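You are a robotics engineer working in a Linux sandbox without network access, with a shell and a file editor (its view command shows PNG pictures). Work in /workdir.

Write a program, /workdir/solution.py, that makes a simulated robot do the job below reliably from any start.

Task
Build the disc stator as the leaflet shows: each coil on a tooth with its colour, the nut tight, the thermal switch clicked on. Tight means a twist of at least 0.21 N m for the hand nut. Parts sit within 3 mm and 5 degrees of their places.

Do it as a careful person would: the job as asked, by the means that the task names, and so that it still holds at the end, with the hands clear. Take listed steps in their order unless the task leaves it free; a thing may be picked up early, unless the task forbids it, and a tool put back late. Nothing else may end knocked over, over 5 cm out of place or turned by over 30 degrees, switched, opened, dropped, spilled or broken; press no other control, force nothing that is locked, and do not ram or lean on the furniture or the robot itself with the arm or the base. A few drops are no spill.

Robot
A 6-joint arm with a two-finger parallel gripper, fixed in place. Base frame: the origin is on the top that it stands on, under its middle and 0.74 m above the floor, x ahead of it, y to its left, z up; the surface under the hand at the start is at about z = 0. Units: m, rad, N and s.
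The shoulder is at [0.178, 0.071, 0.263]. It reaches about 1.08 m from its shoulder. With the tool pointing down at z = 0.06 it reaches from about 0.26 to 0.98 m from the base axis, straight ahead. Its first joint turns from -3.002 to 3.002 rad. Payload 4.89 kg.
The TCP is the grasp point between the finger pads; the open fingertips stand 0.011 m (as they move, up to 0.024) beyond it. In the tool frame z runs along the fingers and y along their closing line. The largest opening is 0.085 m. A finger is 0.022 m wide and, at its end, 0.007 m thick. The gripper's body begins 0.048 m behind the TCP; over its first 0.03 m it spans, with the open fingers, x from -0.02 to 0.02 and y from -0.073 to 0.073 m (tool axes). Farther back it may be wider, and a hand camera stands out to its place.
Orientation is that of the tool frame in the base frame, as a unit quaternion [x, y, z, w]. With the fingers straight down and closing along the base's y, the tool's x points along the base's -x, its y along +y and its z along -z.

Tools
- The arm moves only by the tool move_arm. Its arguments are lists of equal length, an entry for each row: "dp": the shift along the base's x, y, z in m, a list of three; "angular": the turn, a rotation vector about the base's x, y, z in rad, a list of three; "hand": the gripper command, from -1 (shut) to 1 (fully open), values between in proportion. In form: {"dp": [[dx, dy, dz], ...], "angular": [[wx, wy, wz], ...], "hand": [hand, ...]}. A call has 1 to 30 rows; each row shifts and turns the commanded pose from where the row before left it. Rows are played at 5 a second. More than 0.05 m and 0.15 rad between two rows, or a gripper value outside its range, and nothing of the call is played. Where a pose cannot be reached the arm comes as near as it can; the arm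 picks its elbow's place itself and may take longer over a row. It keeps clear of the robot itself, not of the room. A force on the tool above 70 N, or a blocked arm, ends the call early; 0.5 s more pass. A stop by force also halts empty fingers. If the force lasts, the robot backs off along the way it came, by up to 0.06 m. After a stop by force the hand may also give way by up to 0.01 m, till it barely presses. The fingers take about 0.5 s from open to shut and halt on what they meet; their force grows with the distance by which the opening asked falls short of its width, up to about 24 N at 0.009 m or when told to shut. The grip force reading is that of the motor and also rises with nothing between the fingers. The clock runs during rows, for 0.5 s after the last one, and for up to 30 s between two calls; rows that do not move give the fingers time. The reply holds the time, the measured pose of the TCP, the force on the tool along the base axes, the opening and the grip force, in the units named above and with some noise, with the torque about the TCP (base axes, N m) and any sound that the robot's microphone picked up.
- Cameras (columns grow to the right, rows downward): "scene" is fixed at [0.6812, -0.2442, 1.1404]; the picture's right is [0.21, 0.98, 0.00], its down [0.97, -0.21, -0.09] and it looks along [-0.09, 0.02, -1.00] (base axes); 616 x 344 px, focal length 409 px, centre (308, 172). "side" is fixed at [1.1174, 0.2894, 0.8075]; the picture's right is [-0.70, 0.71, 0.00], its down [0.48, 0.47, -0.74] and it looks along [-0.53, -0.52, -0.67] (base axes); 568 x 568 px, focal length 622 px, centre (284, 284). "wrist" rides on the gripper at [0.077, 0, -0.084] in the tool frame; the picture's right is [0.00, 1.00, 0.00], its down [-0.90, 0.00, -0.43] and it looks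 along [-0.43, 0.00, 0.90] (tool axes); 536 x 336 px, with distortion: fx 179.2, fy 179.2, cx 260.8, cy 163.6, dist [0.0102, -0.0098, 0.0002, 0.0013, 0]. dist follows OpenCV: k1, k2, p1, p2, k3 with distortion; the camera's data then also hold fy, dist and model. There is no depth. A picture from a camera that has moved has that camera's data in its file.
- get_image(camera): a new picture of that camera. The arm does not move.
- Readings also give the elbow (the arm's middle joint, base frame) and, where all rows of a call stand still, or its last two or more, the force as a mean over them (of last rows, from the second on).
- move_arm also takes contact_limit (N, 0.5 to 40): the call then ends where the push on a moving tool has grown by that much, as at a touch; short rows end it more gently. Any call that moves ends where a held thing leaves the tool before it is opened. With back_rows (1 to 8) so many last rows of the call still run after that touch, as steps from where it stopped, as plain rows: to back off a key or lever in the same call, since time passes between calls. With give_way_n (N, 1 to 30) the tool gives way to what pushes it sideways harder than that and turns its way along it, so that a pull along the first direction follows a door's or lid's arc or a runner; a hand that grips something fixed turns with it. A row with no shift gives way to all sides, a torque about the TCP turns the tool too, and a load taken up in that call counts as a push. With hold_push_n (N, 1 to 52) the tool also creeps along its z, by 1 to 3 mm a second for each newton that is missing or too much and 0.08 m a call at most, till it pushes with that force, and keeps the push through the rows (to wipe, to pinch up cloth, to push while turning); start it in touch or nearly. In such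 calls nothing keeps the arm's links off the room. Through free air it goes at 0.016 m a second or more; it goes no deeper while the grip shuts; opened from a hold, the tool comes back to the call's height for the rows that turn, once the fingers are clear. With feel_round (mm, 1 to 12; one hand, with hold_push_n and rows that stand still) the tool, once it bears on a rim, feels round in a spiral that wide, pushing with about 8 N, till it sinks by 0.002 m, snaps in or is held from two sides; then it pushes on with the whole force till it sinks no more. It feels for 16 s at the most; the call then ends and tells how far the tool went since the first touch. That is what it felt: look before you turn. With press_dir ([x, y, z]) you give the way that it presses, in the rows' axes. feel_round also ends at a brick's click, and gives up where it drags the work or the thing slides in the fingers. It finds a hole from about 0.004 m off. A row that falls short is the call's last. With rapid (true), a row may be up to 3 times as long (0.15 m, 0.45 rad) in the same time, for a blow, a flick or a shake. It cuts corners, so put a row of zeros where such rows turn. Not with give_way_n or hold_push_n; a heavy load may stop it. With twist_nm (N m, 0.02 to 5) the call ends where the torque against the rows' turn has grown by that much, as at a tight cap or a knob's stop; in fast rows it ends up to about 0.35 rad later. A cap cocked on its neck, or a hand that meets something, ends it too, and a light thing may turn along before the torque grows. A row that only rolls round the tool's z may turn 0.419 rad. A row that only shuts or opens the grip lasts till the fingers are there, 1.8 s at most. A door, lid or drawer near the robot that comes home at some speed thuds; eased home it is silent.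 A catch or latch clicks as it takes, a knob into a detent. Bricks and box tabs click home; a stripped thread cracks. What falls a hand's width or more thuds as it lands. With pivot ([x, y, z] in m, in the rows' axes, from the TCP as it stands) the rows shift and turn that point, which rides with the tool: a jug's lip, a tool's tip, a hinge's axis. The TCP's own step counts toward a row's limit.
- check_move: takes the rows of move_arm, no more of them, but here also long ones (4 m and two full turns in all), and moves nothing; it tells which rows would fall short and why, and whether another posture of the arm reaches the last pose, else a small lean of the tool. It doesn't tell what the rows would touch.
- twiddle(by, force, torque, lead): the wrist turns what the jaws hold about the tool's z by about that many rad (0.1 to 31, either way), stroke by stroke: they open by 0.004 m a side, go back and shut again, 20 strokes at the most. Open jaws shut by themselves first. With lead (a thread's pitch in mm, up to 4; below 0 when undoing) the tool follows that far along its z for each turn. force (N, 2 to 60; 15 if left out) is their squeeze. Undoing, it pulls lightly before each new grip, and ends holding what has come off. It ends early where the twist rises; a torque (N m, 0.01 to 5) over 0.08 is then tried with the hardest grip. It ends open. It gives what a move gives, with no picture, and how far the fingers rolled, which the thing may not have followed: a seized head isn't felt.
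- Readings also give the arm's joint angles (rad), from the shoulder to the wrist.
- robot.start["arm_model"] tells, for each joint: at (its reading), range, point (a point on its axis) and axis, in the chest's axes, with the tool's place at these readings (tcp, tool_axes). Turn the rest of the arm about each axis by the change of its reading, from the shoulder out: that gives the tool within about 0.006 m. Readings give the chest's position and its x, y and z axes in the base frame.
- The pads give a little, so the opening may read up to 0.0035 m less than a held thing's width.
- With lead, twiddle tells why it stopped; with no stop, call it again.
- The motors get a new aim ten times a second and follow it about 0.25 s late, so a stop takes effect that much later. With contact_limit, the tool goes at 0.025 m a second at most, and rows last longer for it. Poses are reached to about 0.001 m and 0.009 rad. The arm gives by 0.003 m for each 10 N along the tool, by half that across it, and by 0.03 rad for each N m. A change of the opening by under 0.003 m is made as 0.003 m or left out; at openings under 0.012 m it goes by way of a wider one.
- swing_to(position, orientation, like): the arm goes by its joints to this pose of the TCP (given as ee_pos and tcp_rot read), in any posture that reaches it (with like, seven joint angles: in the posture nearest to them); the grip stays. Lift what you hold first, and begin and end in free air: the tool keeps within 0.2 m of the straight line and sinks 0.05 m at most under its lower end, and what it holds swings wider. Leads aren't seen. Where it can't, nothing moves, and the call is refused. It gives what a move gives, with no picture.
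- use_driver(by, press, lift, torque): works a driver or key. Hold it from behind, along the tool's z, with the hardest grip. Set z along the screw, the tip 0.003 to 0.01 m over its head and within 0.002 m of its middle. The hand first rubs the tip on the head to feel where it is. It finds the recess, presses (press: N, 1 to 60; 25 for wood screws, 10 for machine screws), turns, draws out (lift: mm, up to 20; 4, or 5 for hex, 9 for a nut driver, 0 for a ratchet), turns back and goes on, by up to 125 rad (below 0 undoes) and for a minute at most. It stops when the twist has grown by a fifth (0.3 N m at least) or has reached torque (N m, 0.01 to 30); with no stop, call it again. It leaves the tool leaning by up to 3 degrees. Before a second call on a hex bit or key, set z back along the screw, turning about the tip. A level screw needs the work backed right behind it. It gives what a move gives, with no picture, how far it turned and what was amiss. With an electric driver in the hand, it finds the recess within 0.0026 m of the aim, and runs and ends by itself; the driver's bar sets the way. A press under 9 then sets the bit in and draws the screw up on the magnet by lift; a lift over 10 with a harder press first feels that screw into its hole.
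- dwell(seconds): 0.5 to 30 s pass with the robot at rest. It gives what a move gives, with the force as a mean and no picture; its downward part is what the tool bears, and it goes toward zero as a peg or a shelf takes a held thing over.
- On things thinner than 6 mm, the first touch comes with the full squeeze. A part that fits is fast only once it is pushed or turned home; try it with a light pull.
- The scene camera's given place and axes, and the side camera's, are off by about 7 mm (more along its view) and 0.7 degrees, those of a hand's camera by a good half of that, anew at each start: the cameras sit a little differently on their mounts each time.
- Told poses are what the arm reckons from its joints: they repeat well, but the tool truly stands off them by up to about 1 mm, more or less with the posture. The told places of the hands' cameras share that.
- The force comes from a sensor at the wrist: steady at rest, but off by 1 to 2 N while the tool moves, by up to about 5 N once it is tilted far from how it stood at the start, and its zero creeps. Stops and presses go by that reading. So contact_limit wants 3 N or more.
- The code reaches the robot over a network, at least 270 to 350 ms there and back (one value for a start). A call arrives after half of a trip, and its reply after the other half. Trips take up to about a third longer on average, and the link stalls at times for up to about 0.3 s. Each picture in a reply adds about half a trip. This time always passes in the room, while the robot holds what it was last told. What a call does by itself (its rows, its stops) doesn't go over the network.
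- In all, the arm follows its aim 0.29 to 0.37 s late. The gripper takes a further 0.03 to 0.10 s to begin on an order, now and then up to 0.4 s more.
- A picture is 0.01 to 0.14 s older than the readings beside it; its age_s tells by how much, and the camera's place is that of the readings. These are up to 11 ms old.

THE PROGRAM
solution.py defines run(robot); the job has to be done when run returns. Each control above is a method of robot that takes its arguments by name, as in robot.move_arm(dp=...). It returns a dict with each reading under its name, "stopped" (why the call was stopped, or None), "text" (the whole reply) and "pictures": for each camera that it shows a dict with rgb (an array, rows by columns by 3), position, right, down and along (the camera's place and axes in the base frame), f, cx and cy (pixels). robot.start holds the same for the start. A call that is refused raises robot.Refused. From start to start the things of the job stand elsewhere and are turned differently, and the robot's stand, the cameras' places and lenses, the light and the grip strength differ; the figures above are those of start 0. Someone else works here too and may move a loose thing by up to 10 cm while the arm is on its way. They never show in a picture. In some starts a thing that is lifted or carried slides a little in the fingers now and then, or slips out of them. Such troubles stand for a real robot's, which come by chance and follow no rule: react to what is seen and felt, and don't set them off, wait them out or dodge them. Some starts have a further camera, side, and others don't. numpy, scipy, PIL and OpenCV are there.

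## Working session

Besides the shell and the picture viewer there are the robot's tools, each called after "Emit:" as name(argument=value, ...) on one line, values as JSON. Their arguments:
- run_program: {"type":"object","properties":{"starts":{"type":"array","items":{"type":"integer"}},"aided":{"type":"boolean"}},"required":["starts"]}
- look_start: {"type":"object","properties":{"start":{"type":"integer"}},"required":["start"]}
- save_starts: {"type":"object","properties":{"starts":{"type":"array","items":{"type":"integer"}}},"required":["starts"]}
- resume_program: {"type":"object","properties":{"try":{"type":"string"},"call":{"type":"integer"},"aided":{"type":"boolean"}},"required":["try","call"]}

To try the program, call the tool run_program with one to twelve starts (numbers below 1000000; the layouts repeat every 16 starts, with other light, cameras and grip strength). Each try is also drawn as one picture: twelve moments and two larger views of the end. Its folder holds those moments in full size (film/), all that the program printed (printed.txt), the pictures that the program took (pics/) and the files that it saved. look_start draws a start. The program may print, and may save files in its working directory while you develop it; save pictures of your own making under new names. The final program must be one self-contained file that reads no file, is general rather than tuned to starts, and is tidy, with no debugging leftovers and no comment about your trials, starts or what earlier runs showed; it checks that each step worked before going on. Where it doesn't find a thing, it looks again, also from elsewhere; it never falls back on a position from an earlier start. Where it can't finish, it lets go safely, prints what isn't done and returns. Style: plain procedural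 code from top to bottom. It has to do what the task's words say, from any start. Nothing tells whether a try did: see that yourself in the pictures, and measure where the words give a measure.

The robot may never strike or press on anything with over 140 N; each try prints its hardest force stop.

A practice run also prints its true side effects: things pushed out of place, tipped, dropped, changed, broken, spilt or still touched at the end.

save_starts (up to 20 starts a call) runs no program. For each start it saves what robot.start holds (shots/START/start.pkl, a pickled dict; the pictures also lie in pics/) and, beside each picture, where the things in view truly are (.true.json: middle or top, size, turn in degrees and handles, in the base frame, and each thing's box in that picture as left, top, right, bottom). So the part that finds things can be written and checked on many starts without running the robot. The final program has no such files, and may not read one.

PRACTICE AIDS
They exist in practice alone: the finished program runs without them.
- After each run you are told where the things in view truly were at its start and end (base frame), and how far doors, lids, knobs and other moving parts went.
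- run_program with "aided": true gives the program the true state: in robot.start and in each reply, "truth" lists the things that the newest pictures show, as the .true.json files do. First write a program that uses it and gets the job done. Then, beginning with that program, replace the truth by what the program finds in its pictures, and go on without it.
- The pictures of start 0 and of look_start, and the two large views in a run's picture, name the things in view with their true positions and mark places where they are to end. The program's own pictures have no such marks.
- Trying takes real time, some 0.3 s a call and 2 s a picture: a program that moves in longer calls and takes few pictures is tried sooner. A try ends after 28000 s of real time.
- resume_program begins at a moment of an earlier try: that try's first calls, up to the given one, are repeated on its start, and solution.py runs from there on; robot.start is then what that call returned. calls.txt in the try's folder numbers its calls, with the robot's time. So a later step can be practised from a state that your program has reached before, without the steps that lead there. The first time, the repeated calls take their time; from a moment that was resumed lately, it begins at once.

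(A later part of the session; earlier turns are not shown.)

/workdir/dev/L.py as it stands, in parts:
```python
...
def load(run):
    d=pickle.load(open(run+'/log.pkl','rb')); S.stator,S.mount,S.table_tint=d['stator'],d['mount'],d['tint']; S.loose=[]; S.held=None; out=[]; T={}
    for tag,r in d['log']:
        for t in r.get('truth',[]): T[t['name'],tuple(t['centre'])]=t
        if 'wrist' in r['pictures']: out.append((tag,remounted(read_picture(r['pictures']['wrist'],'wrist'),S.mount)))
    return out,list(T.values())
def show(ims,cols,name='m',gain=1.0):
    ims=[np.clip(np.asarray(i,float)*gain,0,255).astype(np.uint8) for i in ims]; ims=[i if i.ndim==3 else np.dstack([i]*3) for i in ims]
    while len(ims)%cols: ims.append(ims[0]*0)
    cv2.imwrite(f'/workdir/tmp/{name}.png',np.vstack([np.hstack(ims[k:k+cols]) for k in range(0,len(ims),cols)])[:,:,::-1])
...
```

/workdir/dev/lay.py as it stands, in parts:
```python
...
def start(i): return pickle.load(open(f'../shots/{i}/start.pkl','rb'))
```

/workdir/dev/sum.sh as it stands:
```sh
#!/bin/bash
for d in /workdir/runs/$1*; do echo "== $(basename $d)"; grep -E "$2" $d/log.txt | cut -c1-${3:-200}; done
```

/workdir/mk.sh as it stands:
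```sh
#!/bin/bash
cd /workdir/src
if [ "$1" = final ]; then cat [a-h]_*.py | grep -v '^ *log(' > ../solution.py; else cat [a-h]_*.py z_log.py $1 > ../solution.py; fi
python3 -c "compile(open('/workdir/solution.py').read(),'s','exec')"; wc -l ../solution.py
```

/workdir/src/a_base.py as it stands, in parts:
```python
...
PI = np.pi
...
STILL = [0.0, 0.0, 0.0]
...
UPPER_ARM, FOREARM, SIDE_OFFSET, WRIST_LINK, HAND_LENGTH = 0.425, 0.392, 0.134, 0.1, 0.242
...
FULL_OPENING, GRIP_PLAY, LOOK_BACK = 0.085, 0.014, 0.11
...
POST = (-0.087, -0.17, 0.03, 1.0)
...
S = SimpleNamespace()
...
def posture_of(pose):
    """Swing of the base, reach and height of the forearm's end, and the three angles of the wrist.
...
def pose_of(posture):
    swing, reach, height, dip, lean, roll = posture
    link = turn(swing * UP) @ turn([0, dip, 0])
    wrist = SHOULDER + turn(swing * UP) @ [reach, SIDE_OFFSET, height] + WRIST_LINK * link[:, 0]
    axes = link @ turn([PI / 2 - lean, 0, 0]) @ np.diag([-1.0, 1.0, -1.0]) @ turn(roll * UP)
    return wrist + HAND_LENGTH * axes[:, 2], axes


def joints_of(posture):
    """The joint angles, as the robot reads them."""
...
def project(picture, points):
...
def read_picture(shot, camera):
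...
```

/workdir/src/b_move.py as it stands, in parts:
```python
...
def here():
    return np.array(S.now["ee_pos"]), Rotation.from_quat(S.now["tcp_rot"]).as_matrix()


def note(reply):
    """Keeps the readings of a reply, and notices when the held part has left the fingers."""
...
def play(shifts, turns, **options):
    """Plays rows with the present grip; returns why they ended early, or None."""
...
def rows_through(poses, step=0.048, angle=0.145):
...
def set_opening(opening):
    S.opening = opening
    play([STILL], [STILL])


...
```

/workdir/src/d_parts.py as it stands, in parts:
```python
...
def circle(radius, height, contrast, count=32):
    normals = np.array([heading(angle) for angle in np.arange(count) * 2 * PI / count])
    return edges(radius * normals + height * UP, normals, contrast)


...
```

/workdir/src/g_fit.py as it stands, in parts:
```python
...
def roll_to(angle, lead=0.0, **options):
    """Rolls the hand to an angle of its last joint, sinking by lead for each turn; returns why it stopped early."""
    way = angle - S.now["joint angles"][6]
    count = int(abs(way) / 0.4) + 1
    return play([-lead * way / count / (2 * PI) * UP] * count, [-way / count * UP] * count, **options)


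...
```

View /workdir/runs/022_start39/pics/000_side.png

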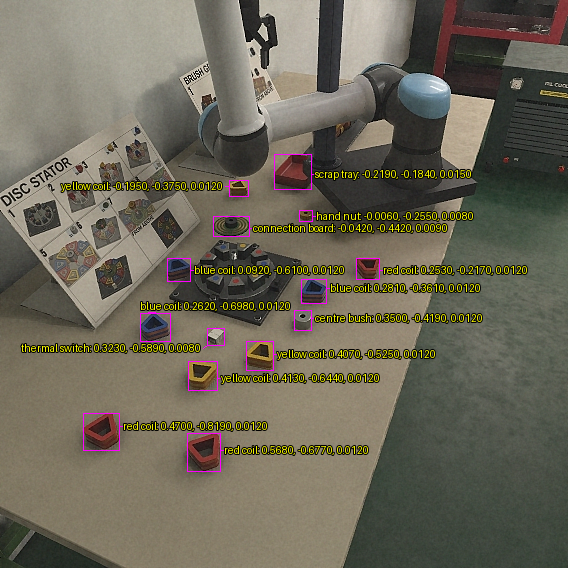

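View /workdir/runs/022_start39/pics/000_scene.png

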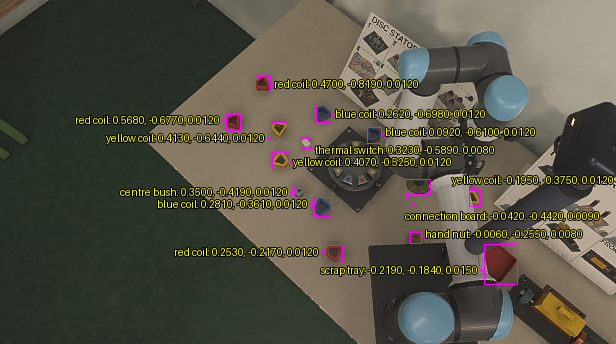

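```bash
cd /workdir; cat > src/z_x.py <<'E'

def run(robot):
    S.robot, S.now, S.opening, S.wrist = robot, robot.start, FULL_OPENING, 1
    S.held, S.loose, S.views, S.last_seen = None, [], [], None
    def sw(posture):
        position, axes = pose_of(np.array(posture))
        try:
            r = note(robot.swing_to(position=position.tolist(), orientation=Rotation.from_matrix(axes).as_quat().tolist(), like=joints_of(posture).tolist()))
            print('ok', posture, np.round(r['joint angles'], 2), np.round(joints_of(posture), 2), r['clock'], r['stopped'], r['text'][:200].replace('\n', ' | '))
            return True
        except robot.Refused as e:
            print('refused', posture, e)
            return False
    p = posture_of(here()); print(p, joints_of(p))
    if sw([-1.0, 0.4, 0.37, 0, PI/2, -1.0]): return
    if sw([-0.5, 0.3, 0.5, 0, PI/2, -0.5]): return
    sw([2.4, -0.45, 0.45, 0, PI/2, 1.6])
    if sw([-0.5, 0.3, 0.5, 0, PI/2, -0.5]): return
    sw([2.4, -0.2, 0.7, 0, PI/2, 1.6])
    if sw([-0.5, 0.1, 0.7, 0, PI/2, -0.5]): return
    sw([2.4, -0.05, 0.7, 0, PI/2, 1.6])
    sw([1.0, -0.05, 0.7, 0, PI/2, 1.0])
    sw([-0.5, 0.1, 0.7, 0, PI/2, -0.5])
    sw([-0.5, 0.3, 0.5, 0, PI/2, -0.5])
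E
./mk.sh z_x.py
```

```text
1220 ../solution.py
```

Emit:
run_program(starts=[39], aided=true)

```text
start 39: the program ran to its end; ended at 4 s after 10 calls; force stops 0; side effects: none; picture: runs/023_start39/film.png
truly, at the start (base frame, m): red coil middle [0.253, -0.217, 0.012], turned 159.0 degrees; yellow coil middle [0.413, -0.644, 0.012], turned 147.0 degrees; blue coil middle [0.262, -0.698, 0.012], turned 114.0 degrees; red coil middle [0.568, -0.677, 0.012], turned 180.0 degrees; yellow coil middle [0.407, -0.525, 0.012], turned -38.0 degrees; blue coil middle [0.281, -0.361, 0.012], turned -134.0 degrees; red coil middle [0.47, -0.819, 0.012], turned -159.0 degrees; yellow coil middle [-0.195, -0.375, 0.012], turned 89.0 degrees; blue coil middle [0.092, -0.61, 0.012], turned 2.0 degrees; centre bush middle [0.35, -0.419, 0.012], turned 35.0 degrees; connection board middle [-0.042, -0.442, 0.009], turned -131.0 degrees; hand nut middle [-0.006, -0.255, 0.008], turned -130.0 degrees; thermal switch middle [0.323, -0.589, 0.008], turned -143.0 degrees; new carbon brush middle [-0.122, -0.118, 0.029], turned 135.0 degrees; scrap tray middle [-0.219, -0.184, 0.015], turned 135.0 degrees
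truly, at the end (base frame, m): red coil middle [0.253, -0.217, 0.012], turned 159.0 degrees; yellow coil middle [0.413, -0.644, 0.012], turned 147.0 degrees; blue coil middle [0.262, -0.698, 0.012], turned 114.0 degrees; red coil middle [0.568, -0.677, 0.012], turned 180.0 degrees; yellow coil middle [0.407, -0.525, 0.012], turned -38.0 degrees; blue coil middle [0.281, -0.361, 0.012], turned -134.0 degrees; red coil middle [0.47, -0.819, 0.012], turned -159.0 degrees; yellow coil middle [-0.195, -0.375, 0.012], turned 89.0 degrees; blue coil middle [0.092, -0.61, 0.012], turned 2.0 degrees; centre bush middle [0.35, -0.419, 0.012], turned 35.0 degrees; connection board middle [-0.042, -0.442, 0.009], turned -131.0 degrees; hand nut middle [-0.006, -0.255, 0.008], turned -130.0 degrees; thermal switch middle [0.323, -0.589, 0.008], turned -143.0 degrees; new carbon brush middle [-0.122, -0.118, 0.029], turned 135.0 degrees; scrap tray middle [-0.219, -0.184, 0.015], turned 135.0 degrees
[-2.2202  0.2794  0.357   0.      1.5708 -2.2202] [-2.2202 -0.2591  0.      1.9676  1.7085  1.5708 -2.2202]
refused [-1.0, 0.4, 0.37, 0, 1.5707963267948966, -1.0] it found no way there; nothing moved
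refused [-0.5, 0.3, 0.5, 0, 1.5707963267948966, -0.5] it found no way there; nothing moved
refused [2.4, -0.45, 0.45, 0, 1.5707963267948966, 1.6] it found no way there; nothing moved
refused [-0.5, 0.3, 0.5, 0, 1.5707963267948966, -0.5] it found no way there; nothing moved
refused [2.4, -0.2, 0.7, 0, 1.5707963267948966, 1.6] it found no way there; nothing moved
refused [-0.5, 0.1, 0.7, 0, 1.5707963267948966, -0.5] it found no way there; nothing moved
refused [2.4, -0.05, 0.7, 0, 1.5707963267948966, 1.6] it found no way there; nothing moved
refused [1.0, -0.05, 0.7, 0, 1.5707963267948966, 1.0] it found no way there; nothing moved
refused [-0.5, 0.1, 0.7, 0, 1.5707963267948966, -0.5] it found no way there; nothing moved
refused [-0.5, 0.3, 0.5, 0, 1.5707963267948966, -0.5] it found no way there; nothing moved
```

```bash
cd /workdir; cat > src/z_x.py <<'E'

def run(robot):
    S.robot, S.now, S.opening, S.wrist = robot, robot.start, FULL_OPENING, 1
    S.held, S.loose, S.views, S.last_seen = None, [], [], None
    np.set_printoptions(precision=2)
    def sw(posture):
        position, axes = pose_of(np.array(posture))
        try:
            r = note(robot.swing_to(position=position.tolist(), orientation=Rotation.from_matrix(axes).as_quat().tolist(), like=joints_of(posture).tolist()))
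            print('ok', np.array(posture), np.round(r['joint angles'], 2), np.round(joints_of(posture), 2), r['clock'], r['stopped'])
            return True
        except robot.Refused as e:
            print('refused', np.array(posture), joints_of(posture), pose_of(np.array(posture))[0])
            return False
    def gl(a, b):
        a, b = np.array(a), np.array(b)
        t = play(*rows_through([pose_of(a + (b - a) * s) for s in np.linspace(0, 1, 12)]))
        print('glide', b, t, np.array(S.now['joint angles']), joints_of(b), np.array(S.now['force']))
    p0 = [1.6, -0.479, 0.357, 0, PI/2, 1.6]
    print(pose_of(np.array(p0))[0], joints_of(p0))
    sw([1.7, -0.479, 0.38, 0, PI/2, 1.7])
    p1 = [2.5, -0.45, 0.45, 0, PI/2, 1.6]
    gl(p0, p1)
    if sw([-1.0, 0.4, 0.37, 0, PI/2, -1.0]): return
    if sw([-0.5, 0.3, 0.5, 0, PI/2, -0.5]): return
    sw([2.5, -0.3, 0.65, 0, PI/2, 1.6])
    if sw([-0.5, 0.1, 0.7, 0, PI/2, -0.5]): return
    sw([2.5, -0.15, 0.7, 0, PI/2, 1.6])
    sw([1.0, -0.15, 0.7, 0, PI/2, 1.0])
    sw([-0.5, 0.1, 0.7, 0, PI/2, -0.5])
    sw([-0.5, 0.3, 0.5, 0, PI/2, -0.5])
E
./mk.sh z_x.py
```

```text
1227 ../solution.py
```

Emit:
run_program(starts=[39], aided=true)

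```text
start 39: the program ran to its end; ended at 6 s after 10 calls; force stops 0; side effects: none; picture: runs/024_start39/film.png
truly, at the start (base frame, m): red coil middle [0.253, -0.217, 0.012], turned 159.0 degrees; yellow coil middle [0.413, -0.644, 0.012], turned 147.0 degrees; blue coil middle [0.262, -0.698, 0.012], turned 114.0 degrees; red coil middle [0.568, -0.677, 0.012], turned 180.0 degrees; yellow coil middle [0.407, -0.525, 0.012], turned -38.0 degrees; blue coil middle [0.281, -0.361, 0.012], turned -134.0 degrees; red coil middle [0.47, -0.819, 0.012], turned -159.0 degrees; yellow coil middle [-0.195, -0.375, 0.012], turned 89.0 degrees; blue coil middle [0.092, -0.61, 0.012], turned 2.0 degrees; centre bush middle [0.35, -0.419, 0.012], turned 35.0 degrees; connection board middle [-0.042, -0.442, 0.009], turned -131.0 degrees; hand nut middle [-0.006, -0.255, 0.008], turned -130.0 degrees; thermal switch middle [0.323, -0.589, 0.008], turned -143.0 degrees; new carbon brush middle [-0.122, -0.118, 0.029], turned 135.0 degrees; scrap tray middle [-0.219, -0.184, 0.015], turned 135.0 degrees
truly, at the end (base frame, m): red coil middle [0.253, -0.217, 0.012], turned 159.0 degrees; yellow coil middle [0.413, -0.644, 0.012], turned 147.0 degrees; blue coil middle [0.262, -0.698, 0.012], turned 114.0 degrees; red coil middle [0.568, -0.677, 0.012], turned 180.0 degrees; yellow coil middle [0.407, -0.525, 0.012], turned -38.0 degrees; blue coil middle [0.281, -0.361, 0.012], turned -134.0 degrees; red coil middle [0.47, -0.819, 0.012], turned -159.0 degrees; yellow coil middle [-0.195, -0.375, 0.012], turned 89.0 degrees; blue coil middle [0.092, -0.61, 0.012], turned 2.0 degrees; centre bush middle [0.35, -0.419, 0.012], turned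 35.0 degrees; connection board middle [-0.042, -0.442, 0.009], turned -131.0 degrees; hand nut middle [-0.006, -0.255, 0.008], turned -130.0 degrees; thermal switch middle [0.323, -0.589, 0.008], turned -143.0 degrees
[-0.06 -0.38  0.38] [ 1.6  -1.64  0.    1.5  -0.14  1.57  1.6 ]
ok [ 1.7  -0.48  0.38  0.    1.57  1.7 ] [ 1.7  -1.59  0.    1.45 -0.14  1.57  1.7 ] [ 1.7  -1.59  0.    1.45 -0.14  1.57  1.7 ] 1.1 None
glide [ 2.5  -0.45  0.45  0.    1.57  1.6 ] out of reach [ 1.7  -1.59  0.    1.45 -0.14  1.57  1.7 ] [ 2.5  -1.43  0.    1.36 -0.07  1.57  1.6 ] [-0.2  0.4  0.1]
refused [-1.    0.4   0.37  0.    1.57 -1.  ] [-1.    0.03  0.    1.68  1.71  1.57 -1.  ] [ 0.44 -0.35  0.39]
refused [-0.5   0.3   0.5   0.    1.57 -0.5 ] [-0.5  -0.2   0.    1.55  1.36  1.57 -0.5 ] [ 0.48 -0.07  0.52]
refused [ 2.5  -0.3   0.65  0.    1.57  1.6 ] [ 2.5  -0.91  0.    1.01  0.09  1.57  1.6 ] [ 0.14 -0.23  0.67]
refused [-0.5   0.1   0.7   0.    1.57 -0.5 ] [-0.5  -0.36  0.    1.05  0.69  1.57 -0.5 ] [0.3  0.02 0.72]
refused [ 2.5  -0.15  0.7   0.    1.57  1.6 ] [ 2.5  -0.69  0.    1.01  0.31  1.57  1.6 ] [ 0.02 -0.14  0.72]
refused [ 1.   -0.15  0.7   0.    1.57  1.  ] [ 1.   -0.69  0.    1.01  0.31  1.57  1.  ] [-0.08  0.03  0.72]
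refused [-0.5   0.1   0.7   0.    1.57 -0.5 ] [-0.5  -0.36  0.    1.05  0.69  1.57 -0.5 ] [0.3  0.02 0.72]
refused [-0.5   0.3   0.5   0.    1.57 -0.5 ] [-0.5  -0.2   0.    1.55  1.36  1.57 -0.5 ] [ 0.48 -0.07  0.52]
```

```bash
cd /workdir; cat > src/z_x.py <<'E'

def run(robot):
    S.robot, S.now, S.opening, S.wrist = robot, robot.start, FULL_OPENING, 1
    S.held, S.loose, S.views, S.last_seen = None, [], [], None
    np.set_printoptions(precision=2)
    def sw(q):
        q1, q2, q3, q6 = q
        posture = np.array([q1, UPPER_ARM*np.sin(q2)+FOREARM*np.sin(q2+q3), UPPER_ARM*np.cos(q2)+FOREARM*np.cos(q2+q3), 0, PI/2, q6])
        position, axes = pose_of(np.array(posture))
        try:
            r = note(robot.swing_to(position=position.tolist(), orientation=Rotation.from_matrix(axes).as_quat().tolist(), like=joints_of(posture).tolist()))
            print('ok', np.array(q), np.round(r['joint angles'], 2), np.array(r['ee_pos']), r['clock'], r['stopped'], np.array(r['force']))
            return True
        except robot.Refused as e:
            print('refused', np.array(q), position)
            return False
    way = [(1.6,-1.644,1.5,1.6), (2.6,-1.4,1.3,1.6), (2.6,-0.3,0.4,1.6), (2.6, 0.0, 0.3, 1.6), (1.2, 0.0, 0.3, 1.2), (-0.5, 0, 0.6, -0.5), (-0.5, 0, 1.6, -0.5)]
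    for a, b in zip(way, way[1:]):
        for s in (0.33, 0.67, 1):
            sw(np.array(a) + s * (np.array(b) - a))
E
./mk.sh z_x.py
```

```text
1216 ../solution.py
```

Emit:
run_program(starts=[39], aided=true)

```text
start 39: the program ran to its end; ended at 7 s after 18 calls; force stops 0; side effects: none; picture: runs/025_start39/film.png
truly, at the start (base frame, m): red coil middle [0.253, -0.217, 0.012], turned 159.0 degrees; yellow coil middle [0.413, -0.644, 0.012], turned 147.0 degrees; blue coil middle [0.262, -0.698, 0.012], turned 114.0 degrees; red coil middle [0.568, -0.677, 0.012], turned 180.0 degrees; yellow coil middle [0.407, -0.525, 0.012], turned -38.0 degrees; blue coil middle [0.281, -0.361, 0.012], turned -134.0 degrees; red coil middle [0.47, -0.819, 0.012], turned -159.0 degrees; yellow coil middle [-0.195, -0.375, 0.012], turned 89.0 degrees; blue coil middle [0.092, -0.61, 0.012], turned 2.0 degrees; centre bush middle [0.35, -0.419, 0.012], turned 35.0 degrees; connection board middle [-0.042, -0.442, 0.009], turned -131.0 degrees; hand nut middle [-0.006, -0.255, 0.008], turned -130.0 degrees; thermal switch middle [0.323, -0.589, 0.008], turned -143.0 degrees; new carbon brush middle [-0.122, -0.118, 0.029], turned 135.0 degrees; scrap tray middle [-0.219, -0.184, 0.015], turned 135.0 degrees
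truly, at the end (base frame, m): red coil middle [0.253, -0.217, 0.012], turned 159.0 degrees; yellow coil middle [0.413, -0.644, 0.012], turned 147.0 degrees; blue coil middle [0.262, -0.698, 0.012], turned 114.0 degrees; red coil middle [0.568, -0.677, 0.012], turned 180.0 degrees; yellow coil middle [0.407, -0.525, 0.012], turned -38.0 degrees; blue coil middle [0.281, -0.361, 0.012], turned -134.0 degrees; red coil middle [0.47, -0.819, 0.012], turned -159.0 degrees; yellow coil middle [-0.195, -0.375, 0.012], turned 89.0 degrees; blue coil middle [0.092, -0.61, 0.012], turned 2.0 degrees; centre bush middle [0.35, -0.419, 0.012], turned 35.0 degrees; connection board middle [-0.042, -0.442, 0.009], turned -131.0 degrees; hand nut middle [-0.006, -0.255, 0.008], turned -130.0 degrees; thermal switch middle [0.323, -0.589, 0.008], turned -143.0 degrees; new carbon brush middle [-0.122, -0.118, 0.029], turned 135.0 degrees; scrap tray middle [-0.219, -0.184, 0.015], turned 135.0 degrees
refused [ 1.93 -1.56  1.43  1.6 ] [ 0.07 -0.4   0.41]
refused [ 2.27 -1.48  1.37  1.6 ] [ 0.19 -0.37  0.45]
refused [ 2.6 -1.4  1.3  1.6] [ 0.3  -0.3   0.48]
refused [ 2.6  -1.04  1.    1.6 ] [ 0.23 -0.26  0.63]
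refused [ 2.6  -0.66  0.7   1.6 ] [ 0.12 -0.19  0.75]
refused [ 2.6 -0.3  0.4  1.6] [-0.02 -0.11  0.82]
refused [ 2.6  -0.2   0.37  1.6 ] [-0.08 -0.07  0.82]
refused [ 2.6  -0.1   0.33  1.6 ] [-0.14 -0.04  0.83]
refused [2.6 0.  0.3 1.6] [-0.19 -0.    0.82]
refused [2.14 0.   0.3  1.47] [-0.17  0.11  0.82]
refused [1.66 0.   0.3  1.33] [-0.09  0.2   0.82]
refused [1.2 0.  0.3 1.2] [0.01 0.25 0.82]
refused [0.64 0.   0.4  0.64] [0.18 0.26 0.81]
refused [0.06 0.   0.5  0.06] [0.34 0.15 0.79]
refused [-0.5  0.   0.6 -0.5] [ 0.41 -0.04  0.77]
refused [-0.5   0.    0.93 -0.5 ] [ 0.49 -0.08  0.68]
refused [-0.5   0.    1.27 -0.5 ] [ 0.54 -0.11  0.56]
refused [-0.5  0.   1.6 -0.5] [ 0.56 -0.12  0.43]
```

```bash
cd /workdir/dev; cat > t7.py <<'E'
from L import *
s=pickle.load(open('../shots/39/start.pkl','rb'))
ims=[]
for c in ('scene','side'):
    p=read_picture(s['pictures'][c],c); im=cv2.resize(np.clip(p.rgb*1.8,0,255),None,fx=2,fy=2,interpolation=cv2.INTER_CUBIC)
    def dots(P,col):
        for q in project(p,np.array(P))*2: cv2.circle(im,(int(q[0]),int(q[1])),2,col,-1)
    dots([(POST[0],POST[1],z) for z in np.arange(0.1,1.0,0.05)],(255,0,0))
    dots([(0.06-0.138,-t,0.263-0.07*t) for t in np.arange(0,0.43,0.05)],(0,255,0))
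    dots([(0.06,0,z) for z in np.arange(0.1,0.3,0.05)],(255,255,0))
    ims.append(im[:688,-700:])
show(ims,2)
print(s['arm_model'])
E
python3 t7.py
```

```text
{'at': [1.60082, -1.64393, 0.0, 1.50203, -0.14155, 1.57027, 1.60099], 'range': [[-2.96706, 2.96706], [-1.65806, 1.95477], [0.0, 0.0], [0.03491, 2.86234], [-1.15192, 4.76475], [-2.96706, 2.96706], [-3.05433, 3.05433]], 'point': [[0.06, 0.0, 0.0], [-0.0779, -0.0041, 0.0], [-0.0779, -0.0041, 0.0], [0.0657, -0.4239, -0.031], [0.0674, -0.4793, 0.357], [-0.0595, -0.4831, 0.357], [-0.0626, -0.3831, 0.2571]], 'axis': [[0.0, 0.0, 1.0], [-0.9995, -0.0301, 0.0], [0.0, 0.0, 0.0], [-0.9995, -0.0301, 0.0], [0.9995, 0.0301, 0.0], [0.0301, -0.9995, -0.0003], [-0.0005, 0.0003, -1.0]], 'slides': [False, False, False, False, False, False, False], 'tcp': [-0.0627, -0.3831, 0.115], 'tool_axes': [[-1.0, 0.0001, 0.0005], [0.0001, 1.0, 0.0003], [-0.0005, 0.0003, -1.0]]}
```

View /workdir/tmp/m.png

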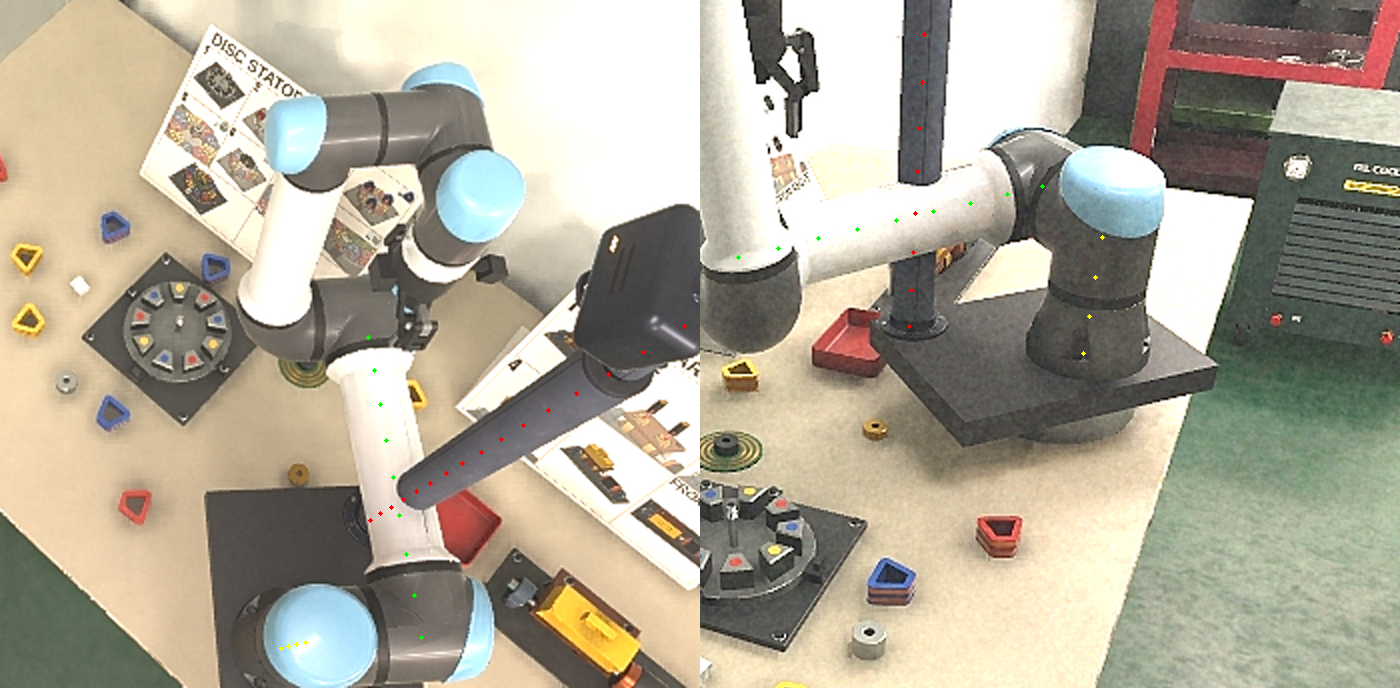

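```bash
cd /workdir; python3 - <<'E'
s=open('src/z_x.py').read()
i=s.index("    way = [")
s=s[:i]+'''    way = [(1.6,-1.644,1.5,1.6), (1.7,-1.59,1.45,1.7), (2.6,-1.4,1.3,1.6), (2.6,-0.3,0.4,1.6), (2.6, 0.0, 0.3, 1.6), (1.2, 0.0, 0.3, 1.2), (-0.5, 0, 0.6, -0.5), (-0.5, 0, 1.6, -0.5)]
    fails = 0
    for a, b, n in zip(way, way[1:], (1, 12, 4, 2, 4, 3, 2)):
        for s in np.arange(1, n + 1) / n:
            fails += not sw(np.array(a) + s * (np.array(b) - a))
            if fails > 3: break
        if fails > 3: break
    if fails > 3:
        for d in ([0.03,0,0], [0.03,0,0.03], [0,0,0.03], [-0.03,0,0.01]):
            print(d, robot.check_move(dp=[d]*8, angular=[STILL]*8, hand=[1]*8)['text'][:400])
'''
open('src/z_x.py','w').write(s)
E
./mk.sh z_x.py
```

```text
1222 ../solution.py
```

Emit:
run_program(starts=[39], aided=true)

```text
start 39: the program ran to its end; ended at 4 s after 9 calls; force stops 0; side effects: none; picture: runs/026_start39/film.png
truly, at the start (base frame, m): red coil middle [0.253, -0.217, 0.012], turned 159.0 degrees; yellow coil middle [0.413, -0.644, 0.012], turned 147.0 degrees; blue coil middle [0.262, -0.698, 0.012], turned 114.0 degrees; red coil middle [0.568, -0.677, 0.012], turned 180.0 degrees; yellow coil middle [0.407, -0.525, 0.012], turned -38.0 degrees; blue coil middle [0.281, -0.361, 0.012], turned -134.0 degrees; red coil middle [0.47, -0.819, 0.012], turned -159.0 degrees; yellow coil middle [-0.195, -0.375, 0.012], turned 89.0 degrees; blue coil middle [0.092, -0.61, 0.012], turned 2.0 degrees; centre bush middle [0.35, -0.419, 0.012], turned 35.0 degrees; connection board middle [-0.042, -0.442, 0.009], turned -131.0 degrees; hand nut middle [-0.006, -0.255, 0.008], turned -130.0 degrees; thermal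 switch middle [0.323, -0.589, 0.008], turned -143.0 degrees; new carbon brush middle [-0.122, -0.118, 0.029], turned 135.0 degrees; scrap tray middle [-0.219, -0.184, 0.015], turned 135.0 degrees
truly, at the end (base frame, m): red coil middle [0.253, -0.217, 0.012], turned 159.0 degrees; yellow coil middle [0.413, -0.644, 0.012], turned 147.0 degrees; blue coil middle [0.262, -0.698, 0.012], turned 114.0 degrees; red coil middle [0.568, -0.677, 0.012], turned 180.0 degrees; yellow coil middle [0.407, -0.525, 0.012], turned -38.0 degrees; blue coil middle [0.281, -0.361, 0.012], turned -134.0 degrees; red coil middle [0.47, -0.819, 0.012], turned -159.0 degrees; yellow coil middle [-0.195, -0.375, 0.012], turned 89.0 degrees; blue coil middle [0.092, -0.61, 0.012], turned 2.0 degrees; centre bush middle [0.35, -0.419, 0.012], turned 35.0 degrees; connection board middle [-0.042, -0.442, 0.009], turned -131.0 degrees; hand nut middle [-0.006, -0.255, 0.008], turned -130.0 degrees; thermal switch middle [0.323, -0.589, 0.008], turned -143.0 degrees
ok [ 1.7  -1.59  1.45  1.7 ] [ 1.7  -1.59  0.    1.45 -0.14  1.57  1.7 ] [-0.02 -0.39  0.4 ] 1.1 None [-0.1  0.1 -0.5]
refused [ 1.77 -1.57  1.44  1.69] [ 0.01 -0.4   0.41]
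refused [ 1.85 -1.56  1.43  1.68] [ 0.04 -0.4   0.41]
refused [ 1.93 -1.54  1.41  1.68] [ 0.06 -0.4   0.42]
refused [ 2.   -1.53  1.4   1.67] [ 0.09 -0.4   0.43]
[0.03, 0, 0] would fall short: row 1, 2, 3, 4, 5, 6, 7, 8 (row 1: the arm would meet the robot's body; short by 0.018 m and 0.0 rad; another posture of the arm reaches the last pose)
[0.03, 0, 0.03] would fall short: row 1, 2, 3, 4, 5, 6, 7, 8 (row 1: the arm would meet the robot's body; short by 0.024 m and 0.0 rad; another posture of the arm reaches the last pose)
[0, 0, 0.03] every row is in reach
[-0.03, 0, 0.01] would fall short: row 1, 2, 3, 4, 5, 6, 7, 8 (row 1: the arm would meet the robot's body; short by 0.029 m and 0.0 rad; another posture of the arm reaches the last pose)
```

```bash
cd /workdir; python3 - <<'E'
s=open('src/z_x.py').read()
i=s.index("    way = [")
s=s[:i]+'''    def probe():
        out = []
        for d in ([0.03,0,0], [-0.03,0,0], [0,0.03,0], [0,-0.03,0], [0,0,0.03]):
            t = robot.check_move(dp=[d]*6, angular=[STILL]*6, hand=[1]*6)['text']
            out.append('ok' if 'every' in t else t[22:24] + t[t.index('(') + 7:][:22])
        print(np.array(S.now['ee_pos']), np.array(S.now['joint angles']), out)
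    for k in range(8):
        probe()
        print(play([[0, 0, 0.025]] * 2, [STILL] * 2))
        if k % 2 and sw((-0.5, 0, 1.2, -0.5)): break
'''
open('src/z_x.py','w').write(s)
E
./mk.sh z_x.py
```

```text
1222 ../solution.py
```

Emit:
run_program(starts=[39], aided=true)

```text
start 39: the program ran to its end; ended at 28 s after 52 calls; force stops 0; side effects: none; picture: runs/027_start39/film.png
truly, at the start (base frame, m): red coil middle [0.253, -0.217, 0.012], turned 159.0 degrees; yellow coil middle [0.413, -0.644, 0.012], turned 147.0 degrees; blue coil middle [0.262, -0.698, 0.012], turned 114.0 degrees; red coil middle [0.568, -0.677, 0.012], turned 180.0 degrees; yellow coil middle [0.407, -0.525, 0.012], turned -38.0 degrees; blue coil middle [0.281, -0.361, 0.012], turned -134.0 degrees; red coil middle [0.47, -0.819, 0.012], turned -159.0 degrees; yellow coil middle [-0.195, -0.375, 0.012], turned 89.0 degrees; blue coil middle [0.092, -0.61, 0.012], turned 2.0 degrees; centre bush middle [0.35, -0.419, 0.012], turned 35.0 degrees; connection board middle [-0.042, -0.442, 0.009], turned -131.0 degrees; hand nut middle [-0.006, -0.255, 0.008], turned -130.0 degrees; thermal switch middle [0.323, -0.589, 0.008], turned -143.0 degrees; new carbon brush middle [-0.122, -0.118, 0.029], turned 135.0 degrees; scrap tray middle [-0.219, -0.184, 0.015], turned 135.0 degrees
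truly, at the end (base frame, m): red coil middle [0.253, -0.217, 0.012], turned 159.0 degrees; yellow coil middle [0.413, -0.644, 0.012], turned 147.0 degrees; blue coil middle [0.262, -0.698, 0.012], turned 114.0 degrees; red coil middle [0.568, -0.677, 0.012], turned 180.0 degrees; yellow coil middle [0.407, -0.525, 0.012], turned -38.0 degrees; blue coil middle [0.281, -0.361, 0.012], turned -134.0 degrees; red coil middle [0.47, -0.819, 0.012], turned -159.0 degrees; yellow coil middle [-0.195, -0.375, 0.012], turned 89.0 degrees; blue coil middle [0.092, -0.61, 0.012], turned 2.0 degrees; centre bush middle [0.35, -0.419, 0.012], turned 35.0 degrees; connection board middle [-0.042, -0.442, 0.009], turned -131.0 degrees; hand nut middle [-0.006, -0.255, 0.008], turned -130.0 degrees; thermal switch middle [0.323, -0.589, 0.008], turned -143.0 degrees
[-0.06 -0.38  0.38] [ 1.6  -1.64  0.    1.5  -0.14  1.57  1.6 ] ['2, the arm would meet th', '1, the arm would meet th', '4, the arm would meet th', '4, the arm would meet th', 'ok']
None
[-0.06 -0.38  0.43] [ 1.6  -1.53  0.    1.39 -0.14  1.57  1.6 ] ['2, the arm would meet th', '1, the arm would meet th', '4, the arm would meet th', '4, the arm would meet th', 'ok']
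None
refused [-0.5  0.   1.2 -0.5] [ 0.53 -0.11  0.59]
[-0.06 -0.38  0.48] [ 1.6  -1.41  0.    1.25 -0.15  1.57  1.6 ] ['2, the arm would meet th', '1, the arm would meet th', '4, the arm would meet th', '4, the arm would meet th', 'ok']
None
[-0.06 -0.38  0.53] [ 1.6  -1.28  0.    1.1  -0.18  1.57  1.6 ] ['2, the arm would meet th', '1, the arm would meet th', '4, the arm would meet th', '4, the arm would meet th', '6  the arm would meet th']
None
refused [-0.5  0.   1.2 -0.5] [ 0.53 -0.11  0.59]
[-0.06 -0.38  0.58] [ 1.6  -1.15  0.    0.91 -0.23  1.57  1.6 ] ['3, the arm would meet th', '1, the arm would meet th', '4, the arm would meet th', '5, joint 3 at its end (1', '4, the arm would meet th']
None
[-0.06 -0.38  0.63] [ 1.6  -0.98  0.    0.66 -0.32  1.57  1.6 ] ['3, the arm would meet th', '1, the arm would meet th', '4, the arm would meet th', '3, joint 3 at its end (1', '2, the arm would meet th']
None
refused [-0.5  0.   1.2 -0.5] [ 0.53 -0.11  0.59]
[-0.06 -0.38  0.68] [ 1.6  -0.74  0.    0.23 -0.51  1.57  1.6 ] ['3, the arm would meet th', '1, the arm would meet th', '4, the arm would meet th', '1, the arm would meet th', '1, the arm is stretched;']
out of reach
[-0.06 -0.38  0.68] [ 1.6  -0.74  0.    0.23 -0.51  1.57  1.6 ] ['3, the arm would meet th', '1, the arm would meet th', '4, the arm would meet th', '1, the arm would meet th', '1, the arm is stretched;']
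out of reach
refused [-0.5  0.   1.2 -0.5] [ 0.53 -0.11  0.59]
```

```bash
cd /workdir; python3 - <<'E'
s=open('src/z_x.py').read()
i=s.index("    def probe")
s=s[:i]+'''    def st(t): print(t, np.array(S.now['ee_pos']) * 100, np.round(np.array(S.now['joint angles']) * 100), np.array(S.now['force']), [l for l in S.now['text'].split('\\n') if 'reach' in l][:1])
    st(play([[0, 0, 0.04]] * 2, [STILL] * 2))
    for k in range(6):
        st(play([[0.045, 0, 0]] * 3, [STILL] * 3))
    for d in ([0.3, 0, 0], [0.3, 0.1, 0.1], [0.3, -0.05, 0], [0.2, 0, 0.15], [0.2, 0.05, -0.05]):
        print(d, robot.check_move(dp=[d], angular=[STILL], hand=[1])['text'][:200])
    for w in ([0, 0, 1.0], [0, 0, -1.0], [0.6, 0, 0], [-0.6, 0, 0], [0, 0.6, 0], [0, -0.6, 0]):
        print(w, robot.check_move(dp=[STILL, [0.04, 0, 0], [0.2, 0, 0]], angular=[w, STILL, STILL], hand=[1] * 3)['text'][:200])
'''
open('src/z_x.py','w').write(s)
E
./mk.sh z_x.py
```

```text
1220 ../solution.py
```

Emit:
run_program(starts=[39], aided=true)

```text
start 39: the program ran to its end; ended at 14 s after 18 calls; force stops 0; side effects: none; picture: runs/028_start39/film.png
truly, at the start (base frame, m): red coil middle [0.253, -0.217, 0.012], turned 159.0 degrees; yellow coil middle [0.413, -0.644, 0.012], turned 147.0 degrees; blue coil middle [0.262, -0.698, 0.012], turned 114.0 degrees; red coil middle [0.568, -0.677, 0.012], turned 180.0 degrees; yellow coil middle [0.407, -0.525, 0.012], turned -38.0 degrees; blue coil middle [0.281, -0.361, 0.012], turned -134.0 degrees; red coil middle [0.47, -0.819, 0.012], turned -159.0 degrees; yellow coil middle [-0.195, -0.375, 0.012], turned 89.0 degrees; blue coil middle [0.092, -0.61, 0.012], turned 2.0 degrees; centre bush middle [0.35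, -0.419, 0.012], turned 35.0 degrees; connection board middle [-0.042, -0.442, 0.009], turned -131.0 degrees; hand nut middle [-0.006, -0.255, 0.008], turned -130.0 degrees; thermal switch middle [0.323, -0.589, 0.008], turned -143.0 degrees; new carbon brush middle [-0.122, -0.118, 0.029], turned 135.0 degrees; scrap tray middle [-0.219, -0.184, 0.015], turned 135.0 degrees
truly, at the end (base frame, m): red coil middle [0.253, -0.217, 0.012], turned 159.0 degrees; yellow coil middle [0.413, -0.644, 0.012], turned 147.0 degrees; blue coil middle [0.262, -0.698, 0.012], turned 114.0 degrees; red coil middle [0.568, -0.677, 0.012], turned 180.0 degrees; yellow coil middle [0.407, -0.525, 0.012], turned -38.0 degrees; blue coil middle [0.281, -0.361, 0.012], turned -134.0 degrees; red coil middle [0.47, -0.819, 0.012], turned -159.0 degrees; yellow coil middle [-0.195, -0.375, 0.012], turned 89.0 degrees; blue coil middle [0.092, -0.61, 0.012], turned 2.0 degrees; centre bush middle [0.35, -0.419, 0.012], turned 35.0 degrees; connection board middle [-0.042, -0.442, 0.009], turned -131.0 degrees; hand nut middle [-0.006, -0.255, 0.008], turned -130.0 degrees; thermal switch middle [0.323, -0.589, 0.008], turned -143.0 degrees
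reach [ -0.47 -38.26  45.78] [ 176. -146.    0.  135.  -11.  157.  176.] [-0.5  0.4  0. ] ["out of reach, approached as far as the arm can: row 1 (row 1: the arm would meet the robot's body; short by 0.042 m and 0.0 rad)"]
out of reach [ -0.36 -38.25  45.76] [ 176. -146.    0.  135.  -11.  157.  176.] [-0.2  0.1 -0.2] ["out of reach, approached as far as the arm can: row 1 (row 1: the arm would meet the robot's body; short by 0.044 m and 0.0 rad)"]
out of reach [ -0.37 -38.25  45.76] [ 176. -146.    0.  135.  -11.  157.  176.] [-0.2  0.  -0.2] ["out of reach, approached as far as the arm can: row 1 (row 1: the arm would meet the robot's body; short by 0.045 m and 0.0 rad)"]
[0.3, 0, 0] would fall short: row 1 (row 1: the arm would meet the robot's body; short by 0.3 m and 0.0 rad; another posture of the arm reaches the last pose)
[0.3, 0.1, 0.1] would fall short: row 1 (row 1: the arm would meet the robot's body; short by 0.332 m and 0.0 rad; another posture of the arm reaches the last pose)
[0.3, -0.05, 0] would fall short: row 1 (row 1: the arm would meet the robot's body; short by 0.304 m and 0.0 rad; another posture of the arm reaches the last pose)
[0.2, 0, 0.15] would fall short: row 1 (row 1: the arm would meet the robot's body; short by 0.25 m and 0.0 rad; another posture of the arm reaches the last pose)
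[0.2, 0.05, -0.05] would fall short: row 1 (row 1: the arm would meet the robot's body; short by 0.212 m and 0.0 rad; another posture of the arm reaches the last pose)
[0, 0, 1.0] would fall short: row 2, 3 (row 2: the arm would meet the robot's body; short by 0.04 m and 0.0 rad; another posture of the arm reaches the last pose)
[0, 0, -1.0] would fall short: row 2, 3 (row 2: the arm would meet the robot's body; short by 0.04 m and 0.0 rad; another posture of the arm reaches the last pose)
[0.6, 0, 0] would fall short: row 1, 2, 3 (row 1: the arm would meet the robot's body; short by 0.0 m and 0.541 rad; another posture of the arm reaches the last pose)
[-0.6, 0, 0] would fall short: row 1, 2, 3 (row 1: the arm would meet the robot's body; short by 0.0 m and 0.611 rad; another posture of the arm reaches the last pose)
[0, 0.6, 0] would fall short: row 1, 2, 3 (row 1: the arm would meet the robot's body; short by 0.0 m and 0.611 rad; another posture of the arm reaches the last pose)
[0, -0.6, 0] would fall short: row 1, 2, 3 (row 1: the arm would meet the robot's body; short by 0.0 m and 0.593 rad; another posture of the arm reaches the last pose)
```

```bash
cd /workdir; cat > src/z_x.py <<'E'

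def run(robot):
    S.robot, S.now, S.opening, S.wrist = robot, robot.start, FULL_OPENING, 1
    S.held, S.loose, S.views, S.last_seen = None, [], [], None
    np.set_printoptions(precision=2)
    def sw(q):
        q1, q2, q3, dip, q5, q6 = q
        posture = np.array([q1, UPPER_ARM*np.sin(q2)+FOREARM*np.sin(q2+q3), UPPER_ARM*np.cos(q2)+FOREARM*np.cos(q2+q3), dip, q5, q6])
        position, axes = pose_of(np.array(posture))
        try:
            r = note(robot.swing_to(position=position.tolist(), orientation=Rotation.from_matrix(axes).as_quat().tolist(), like=joints_of(posture).tolist()))
            print('ok', np.array(q), np.round(r['joint angles'], 2), np.array(r['ee_pos']), r['stopped'])
            return True
        except robot.Refused as e:
            print('refused', np.array(q), position)
            return False
    way = [(1.6,-1.644,1.5,0,1.57,1.6), (1.66,-1.3,1.0,0,1.57,1.6), (1.66,-1.0,0.5,0,0.5,1.6), (1.66,-0.8,0.3,-1.57,0.5,1.6), (1.66, -0.1, 0.2, -1.57, 0.5, 1.6), (1.0, 0.0, 0.3, -1.57, 0.5, 1.0), (-0.5, 0, 0.6, -0.8, 1.57, -0.5), (-0.5, 0, 1.6, 0, 1.57, -0.5)]
    fails = 0
    for a, b, n in zip(way, way[1:], (1, 2, 2, 6, 2, 3, 2)):
        for s in np.arange(1, n + 1) / n:
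            fails += not sw(np.array(a) + s * (np.array(b) - a))
            if fails > 4: return
E
./mk.sh z_x.py
```

```text
1218 ../solution.py
```

Emit:
run_program(starts=[39], aided=true)

```text
start 39: the program ran to its end; ended at 11 s after 10 calls; force stops 0; side effects: none; picture: runs/029_start39/film.png
truly, at the start (base frame, m): red coil middle [0.253, -0.217, 0.012], turned 159.0 degrees; yellow coil middle [0.413, -0.644, 0.012], turned 147.0 degrees; blue coil middle [0.262, -0.698, 0.012], turned 114.0 degrees; red coil middle [0.568, -0.677, 0.012], turned 180.0 degrees; yellow coil middle [0.407, -0.525, 0.012], turned -38.0 degrees; blue coil middle [0.281, -0.361, 0.012], turned -134.0 degrees; red coil middle [0.47, -0.819, 0.012], turned -159.0 degrees; yellow coil middle [-0.195, -0.375, 0.012], turned 89.0 degrees; blue coil middle [0.092, -0.61, 0.012], turned 2.0 degrees; centre bush middle [0.35, -0.419, 0.012], turned 35.0 degrees; connection board middle [-0.042, -0.442, 0.009], turned -131.0 degrees; hand nut middle [-0.006, -0.255, 0.008], turned -130.0 degrees; thermal switch middle [0.323, -0.589, 0.008], turned -143.0 degrees; new carbon brush middle [-0.122, -0.118, 0.029], turned 135.0 degrees; scrap tray middle [-0.219, -0.184, 0.015], turned 135.0 degrees
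truly, at the end (base frame, m): red coil middle [0.253, -0.217, 0.012], turned 159.0 degrees; yellow coil middle [0.413, -0.644, 0.012], turned 147.0 degrees; blue coil middle [0.262, -0.698, 0.012], turned 114.0 degrees; red coil middle [0.568, -0.677, 0.012], turned 180.0 degrees; yellow coil middle [0.407, -0.525, 0.012], turned -38.0 degrees; blue coil middle [0.281, -0.361, 0.012], turned -134.0 degrees; red coil middle [0.47, -0.819, 0.012], turned -159.0 degrees; yellow coil middle [-0.195, -0.375, 0.012], turned 89.0 degrees; blue coil middle [0.092, -0.61, 0.012], turned 2.0 degrees; centre bush middle [0.35, -0.419, 0.012], turned 35.0 degrees; connection board middle [-0.042, -0.442, 0.009], turned -131.0 degrees; hand nut middle [-0.006, -0.255, 0.008], turned -130.0 degrees; thermal switch middle [0.323, -0.589, 0.008], turned -143.0 degrees
ok [ 1.66 -1.3   1.    0.    1.57  1.6 ] [ 1.66 -1.3   0.    1.   -0.3   1.57  1.6 ] [-0.04 -0.44  0.51] None
ok [ 1.66 -1.15  0.75  0.    1.04  1.6 ] [ 1.66 -1.15  0.    0.75 -0.4   1.04  1.6 ] [-0.16 -0.46  0.59] None
ok [ 1.66 -1.    0.5   0.    0.5   1.6 ] [ 1.66 -0.99  0.    0.48 -0.5   0.51  1.6 ] [-0.25 -0.47  0.72] None
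ok [ 1.66 -0.9   0.4  -0.79  0.5   1.6 ] [ 1.66 -0.9   0.    0.4   0.28  0.5   1.6 ] [-0.25 -0.4   0.86] None
ok [ 1.66 -0.8   0.3  -1.57  0.5   1.6 ] [ 1.66 -0.8   0.    0.3   1.06  0.5   1.6 ] [-0.25 -0.41  1.  ] None
refused [ 1.66 -0.68  0.28 -1.57  0.5   1.6 ] [-0.26 -0.33  1.05]
refused [ 1.66 -0.57  0.27 -1.57  0.5   1.6 ] [-0.26 -0.26  1.1 ]
refused [ 1.66 -0.45  0.25 -1.57  0.5   1.6 ] [-0.27 -0.18  1.13]
refused [ 1.66 -0.33  0.23 -1.57  0.5   1.6 ] [-0.28 -0.09  1.15]
refused [ 1.66 -0.22  0.22 -1.57  0.5   1.6 ] [-0.29 -0.01  1.17]
```

```bash
cd /workdir; dev/sum.sh 020 'twists|nut on|stroke' 420 | grep -v 'stroke None' | head -40; grep -c . runs/020_start46/calls.txt
```

```text
== 020_start37
610 c350 p64 nut on [0.04 -0.10 9.30] (0.1 0.4 0.4)
746 c416 p64 stroke stopped in row 5: the torque grew by the amount asked; the commanded pose is now the measured one [0.4 0. 0.6] (-0.2 1.4 1.9) (-0.3 0.15 -0.25) 0.0317
819 c458 p64 twists 0.02 [0. 0.25 0.26 0.29 0.29 0.21 0.25 0.16 0.19 0.22 0.11 0.17 0.15 0.09 0. 0.14 0.19 0.14 0.14 0.23 0.24 0.26 0.19 0.14 0.15 0.08 0.13 0.06 0.12 0.18 0.23 0.25 0.28 0.3]
== 020_start38
621 c372 p64 nut on [-0.33 0.36 9.50] (-0.7 0.5 0.1)
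747 c433 p64 stroke stopped in row 7: the torque grew by the amount asked; the commanded pose is now the measured one [-0.3 0.3 0.8] (1.7 1.2 -0.4) (-0.19 -0.05 -0.1) 0.0316
783 c454 p64 twists -0.01 [0. 0.07 0.09 0.1 0.07 0.1 0.1 0.17 0.2 0.22 0.25 0.32]
== 020_start39
== 020_start43
625 c371 p66 nut on [-0.35 0.19 9.40] (-0.2 0.2 -0.1)
746 c431 p66 stroke stopped in row 6: the torque grew by the amount asked; the commanded pose is now the measured one [0.8 0.3 0.6] (1.1 0.4 -0.3) (-0.03 -0.09 -0.15) 0.0316
837 c485 p66 twists 0.02 [0. 0.12 0.12 0.1 0.19 0.18 0.15 0.15 0.14 0.11 0.12 0.11 0.07 0.08 0.15 0.15 0.12 0.21 0.2 0.27 0.16 0.18 0.11 0.14 0.12 0.15 0.08 0.06 0.1 0.16 0.2 0.27 0.27 0.28 0.22 0.15 0.2 0.27 0.16 0.16 0.07 0.12 0.09 0. 0.15]
== 020_start45
761 c425 p70 nut on [-0.59 0.46 9.10] (-0.9 -1.1 -4.7)
899 c488 p70 stroke stopped in row 7: the torque grew by the amount asked; the commanded pose is now the measured one [0.1 -0.7 0.5] (-1.6 2.8 -1.9) (-0.22 -0.48 -0.31) 0.0316
921 c500 p70 twists 0 [0. 0.07 0.19 0.22 0.34]
== 020_start46
526 c315 p57 nut on [-0.39 0.43 9.10] (-0.3 0.3 1)
650 c376 p57 stroke stopped in row 6: the torque grew by the amount asked; the commanded pose is now the measured one [-0.6 0. 0.4] (0 0.8 0.4) (0.02 -0.02 -0.05) 0.0315
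743 c429 p57 twists 0.01 [0. -0.01 0.06 0.1 0.09 0.08 0.05 0.09 0.11 0.13 0.11 0.17 0.23 0.2 0.21 0.22 0.22 0.19 0.23 0.23 0.25 0.18 0.16 0.15 0.11 0.15 0.1 0.08 0.13 0.19 0.15 0.2 0.25 0.2 0.11 0.19 0.12 0.14 0.19 0.14 0.11 0.14 0.16 0.15 0.27]
519
```

```bash
cd /workdir; sed -n '372,384p;428,433p' runs/020_start46/calls.txt | cut -c1-150; cat > src/z_x.py <<'E'

def run(robot):
    S.robot, S.now, S.opening, S.wrist = robot, robot.start, 0.027, 1
    S.held, S.loose, S.views, S.last_seen = None, [], [], None
    np.set_printoptions(precision=3, suppress=True)
    def nut():
        for c in ('wrist', 'side', 'scene'):
            t = [t for t in robot.get_image(camera=c).get('truth', []) if t['name'] == 'hand nut']
            if t: return {k: v for k, v in t[0].items() if k not in ('box', 'size', 'name')}
    print(nut())
    place = here()[0]
    set_opening(0.042); roll_to(0.0)
    for tq in (0.15, 0.22, 0.3, 0.4):
        r = note(robot.twiddle(by=2.0, torque=tq, lead=1.5, force=15))
        print(tq, [l for l in r['text'].split('\n') if not l.startswith(('ee_', 'tcp', 'joint', 'elbow', 'chest', 'truth', 'opening', 'force'))], here()[0] - place)
        print(nut())
E
./mk.sh z_x.py
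```

```text
372 643.9 s move_arm
373 645.2 s move_arm
374 646.4 s move_arm
375 647.8 s move_arm
376 649.8 s move_arm
377 651.2 s move_arm
378 653.0 s move_arm
379 654.1 s move_arm
380 655.9 s dwell
381 657.1 s move_arm
382 658.9 s move_arm
383 660.8 s move_arm
384 662.7 s move_arm
428 741.6 s move_arm
429 743.4 s move_arm
430 745.7 s move_arm
431 747.1 s move_arm
432 747.5 s check_move
433 749.7 s move_arm
1212 ../solution.py
```

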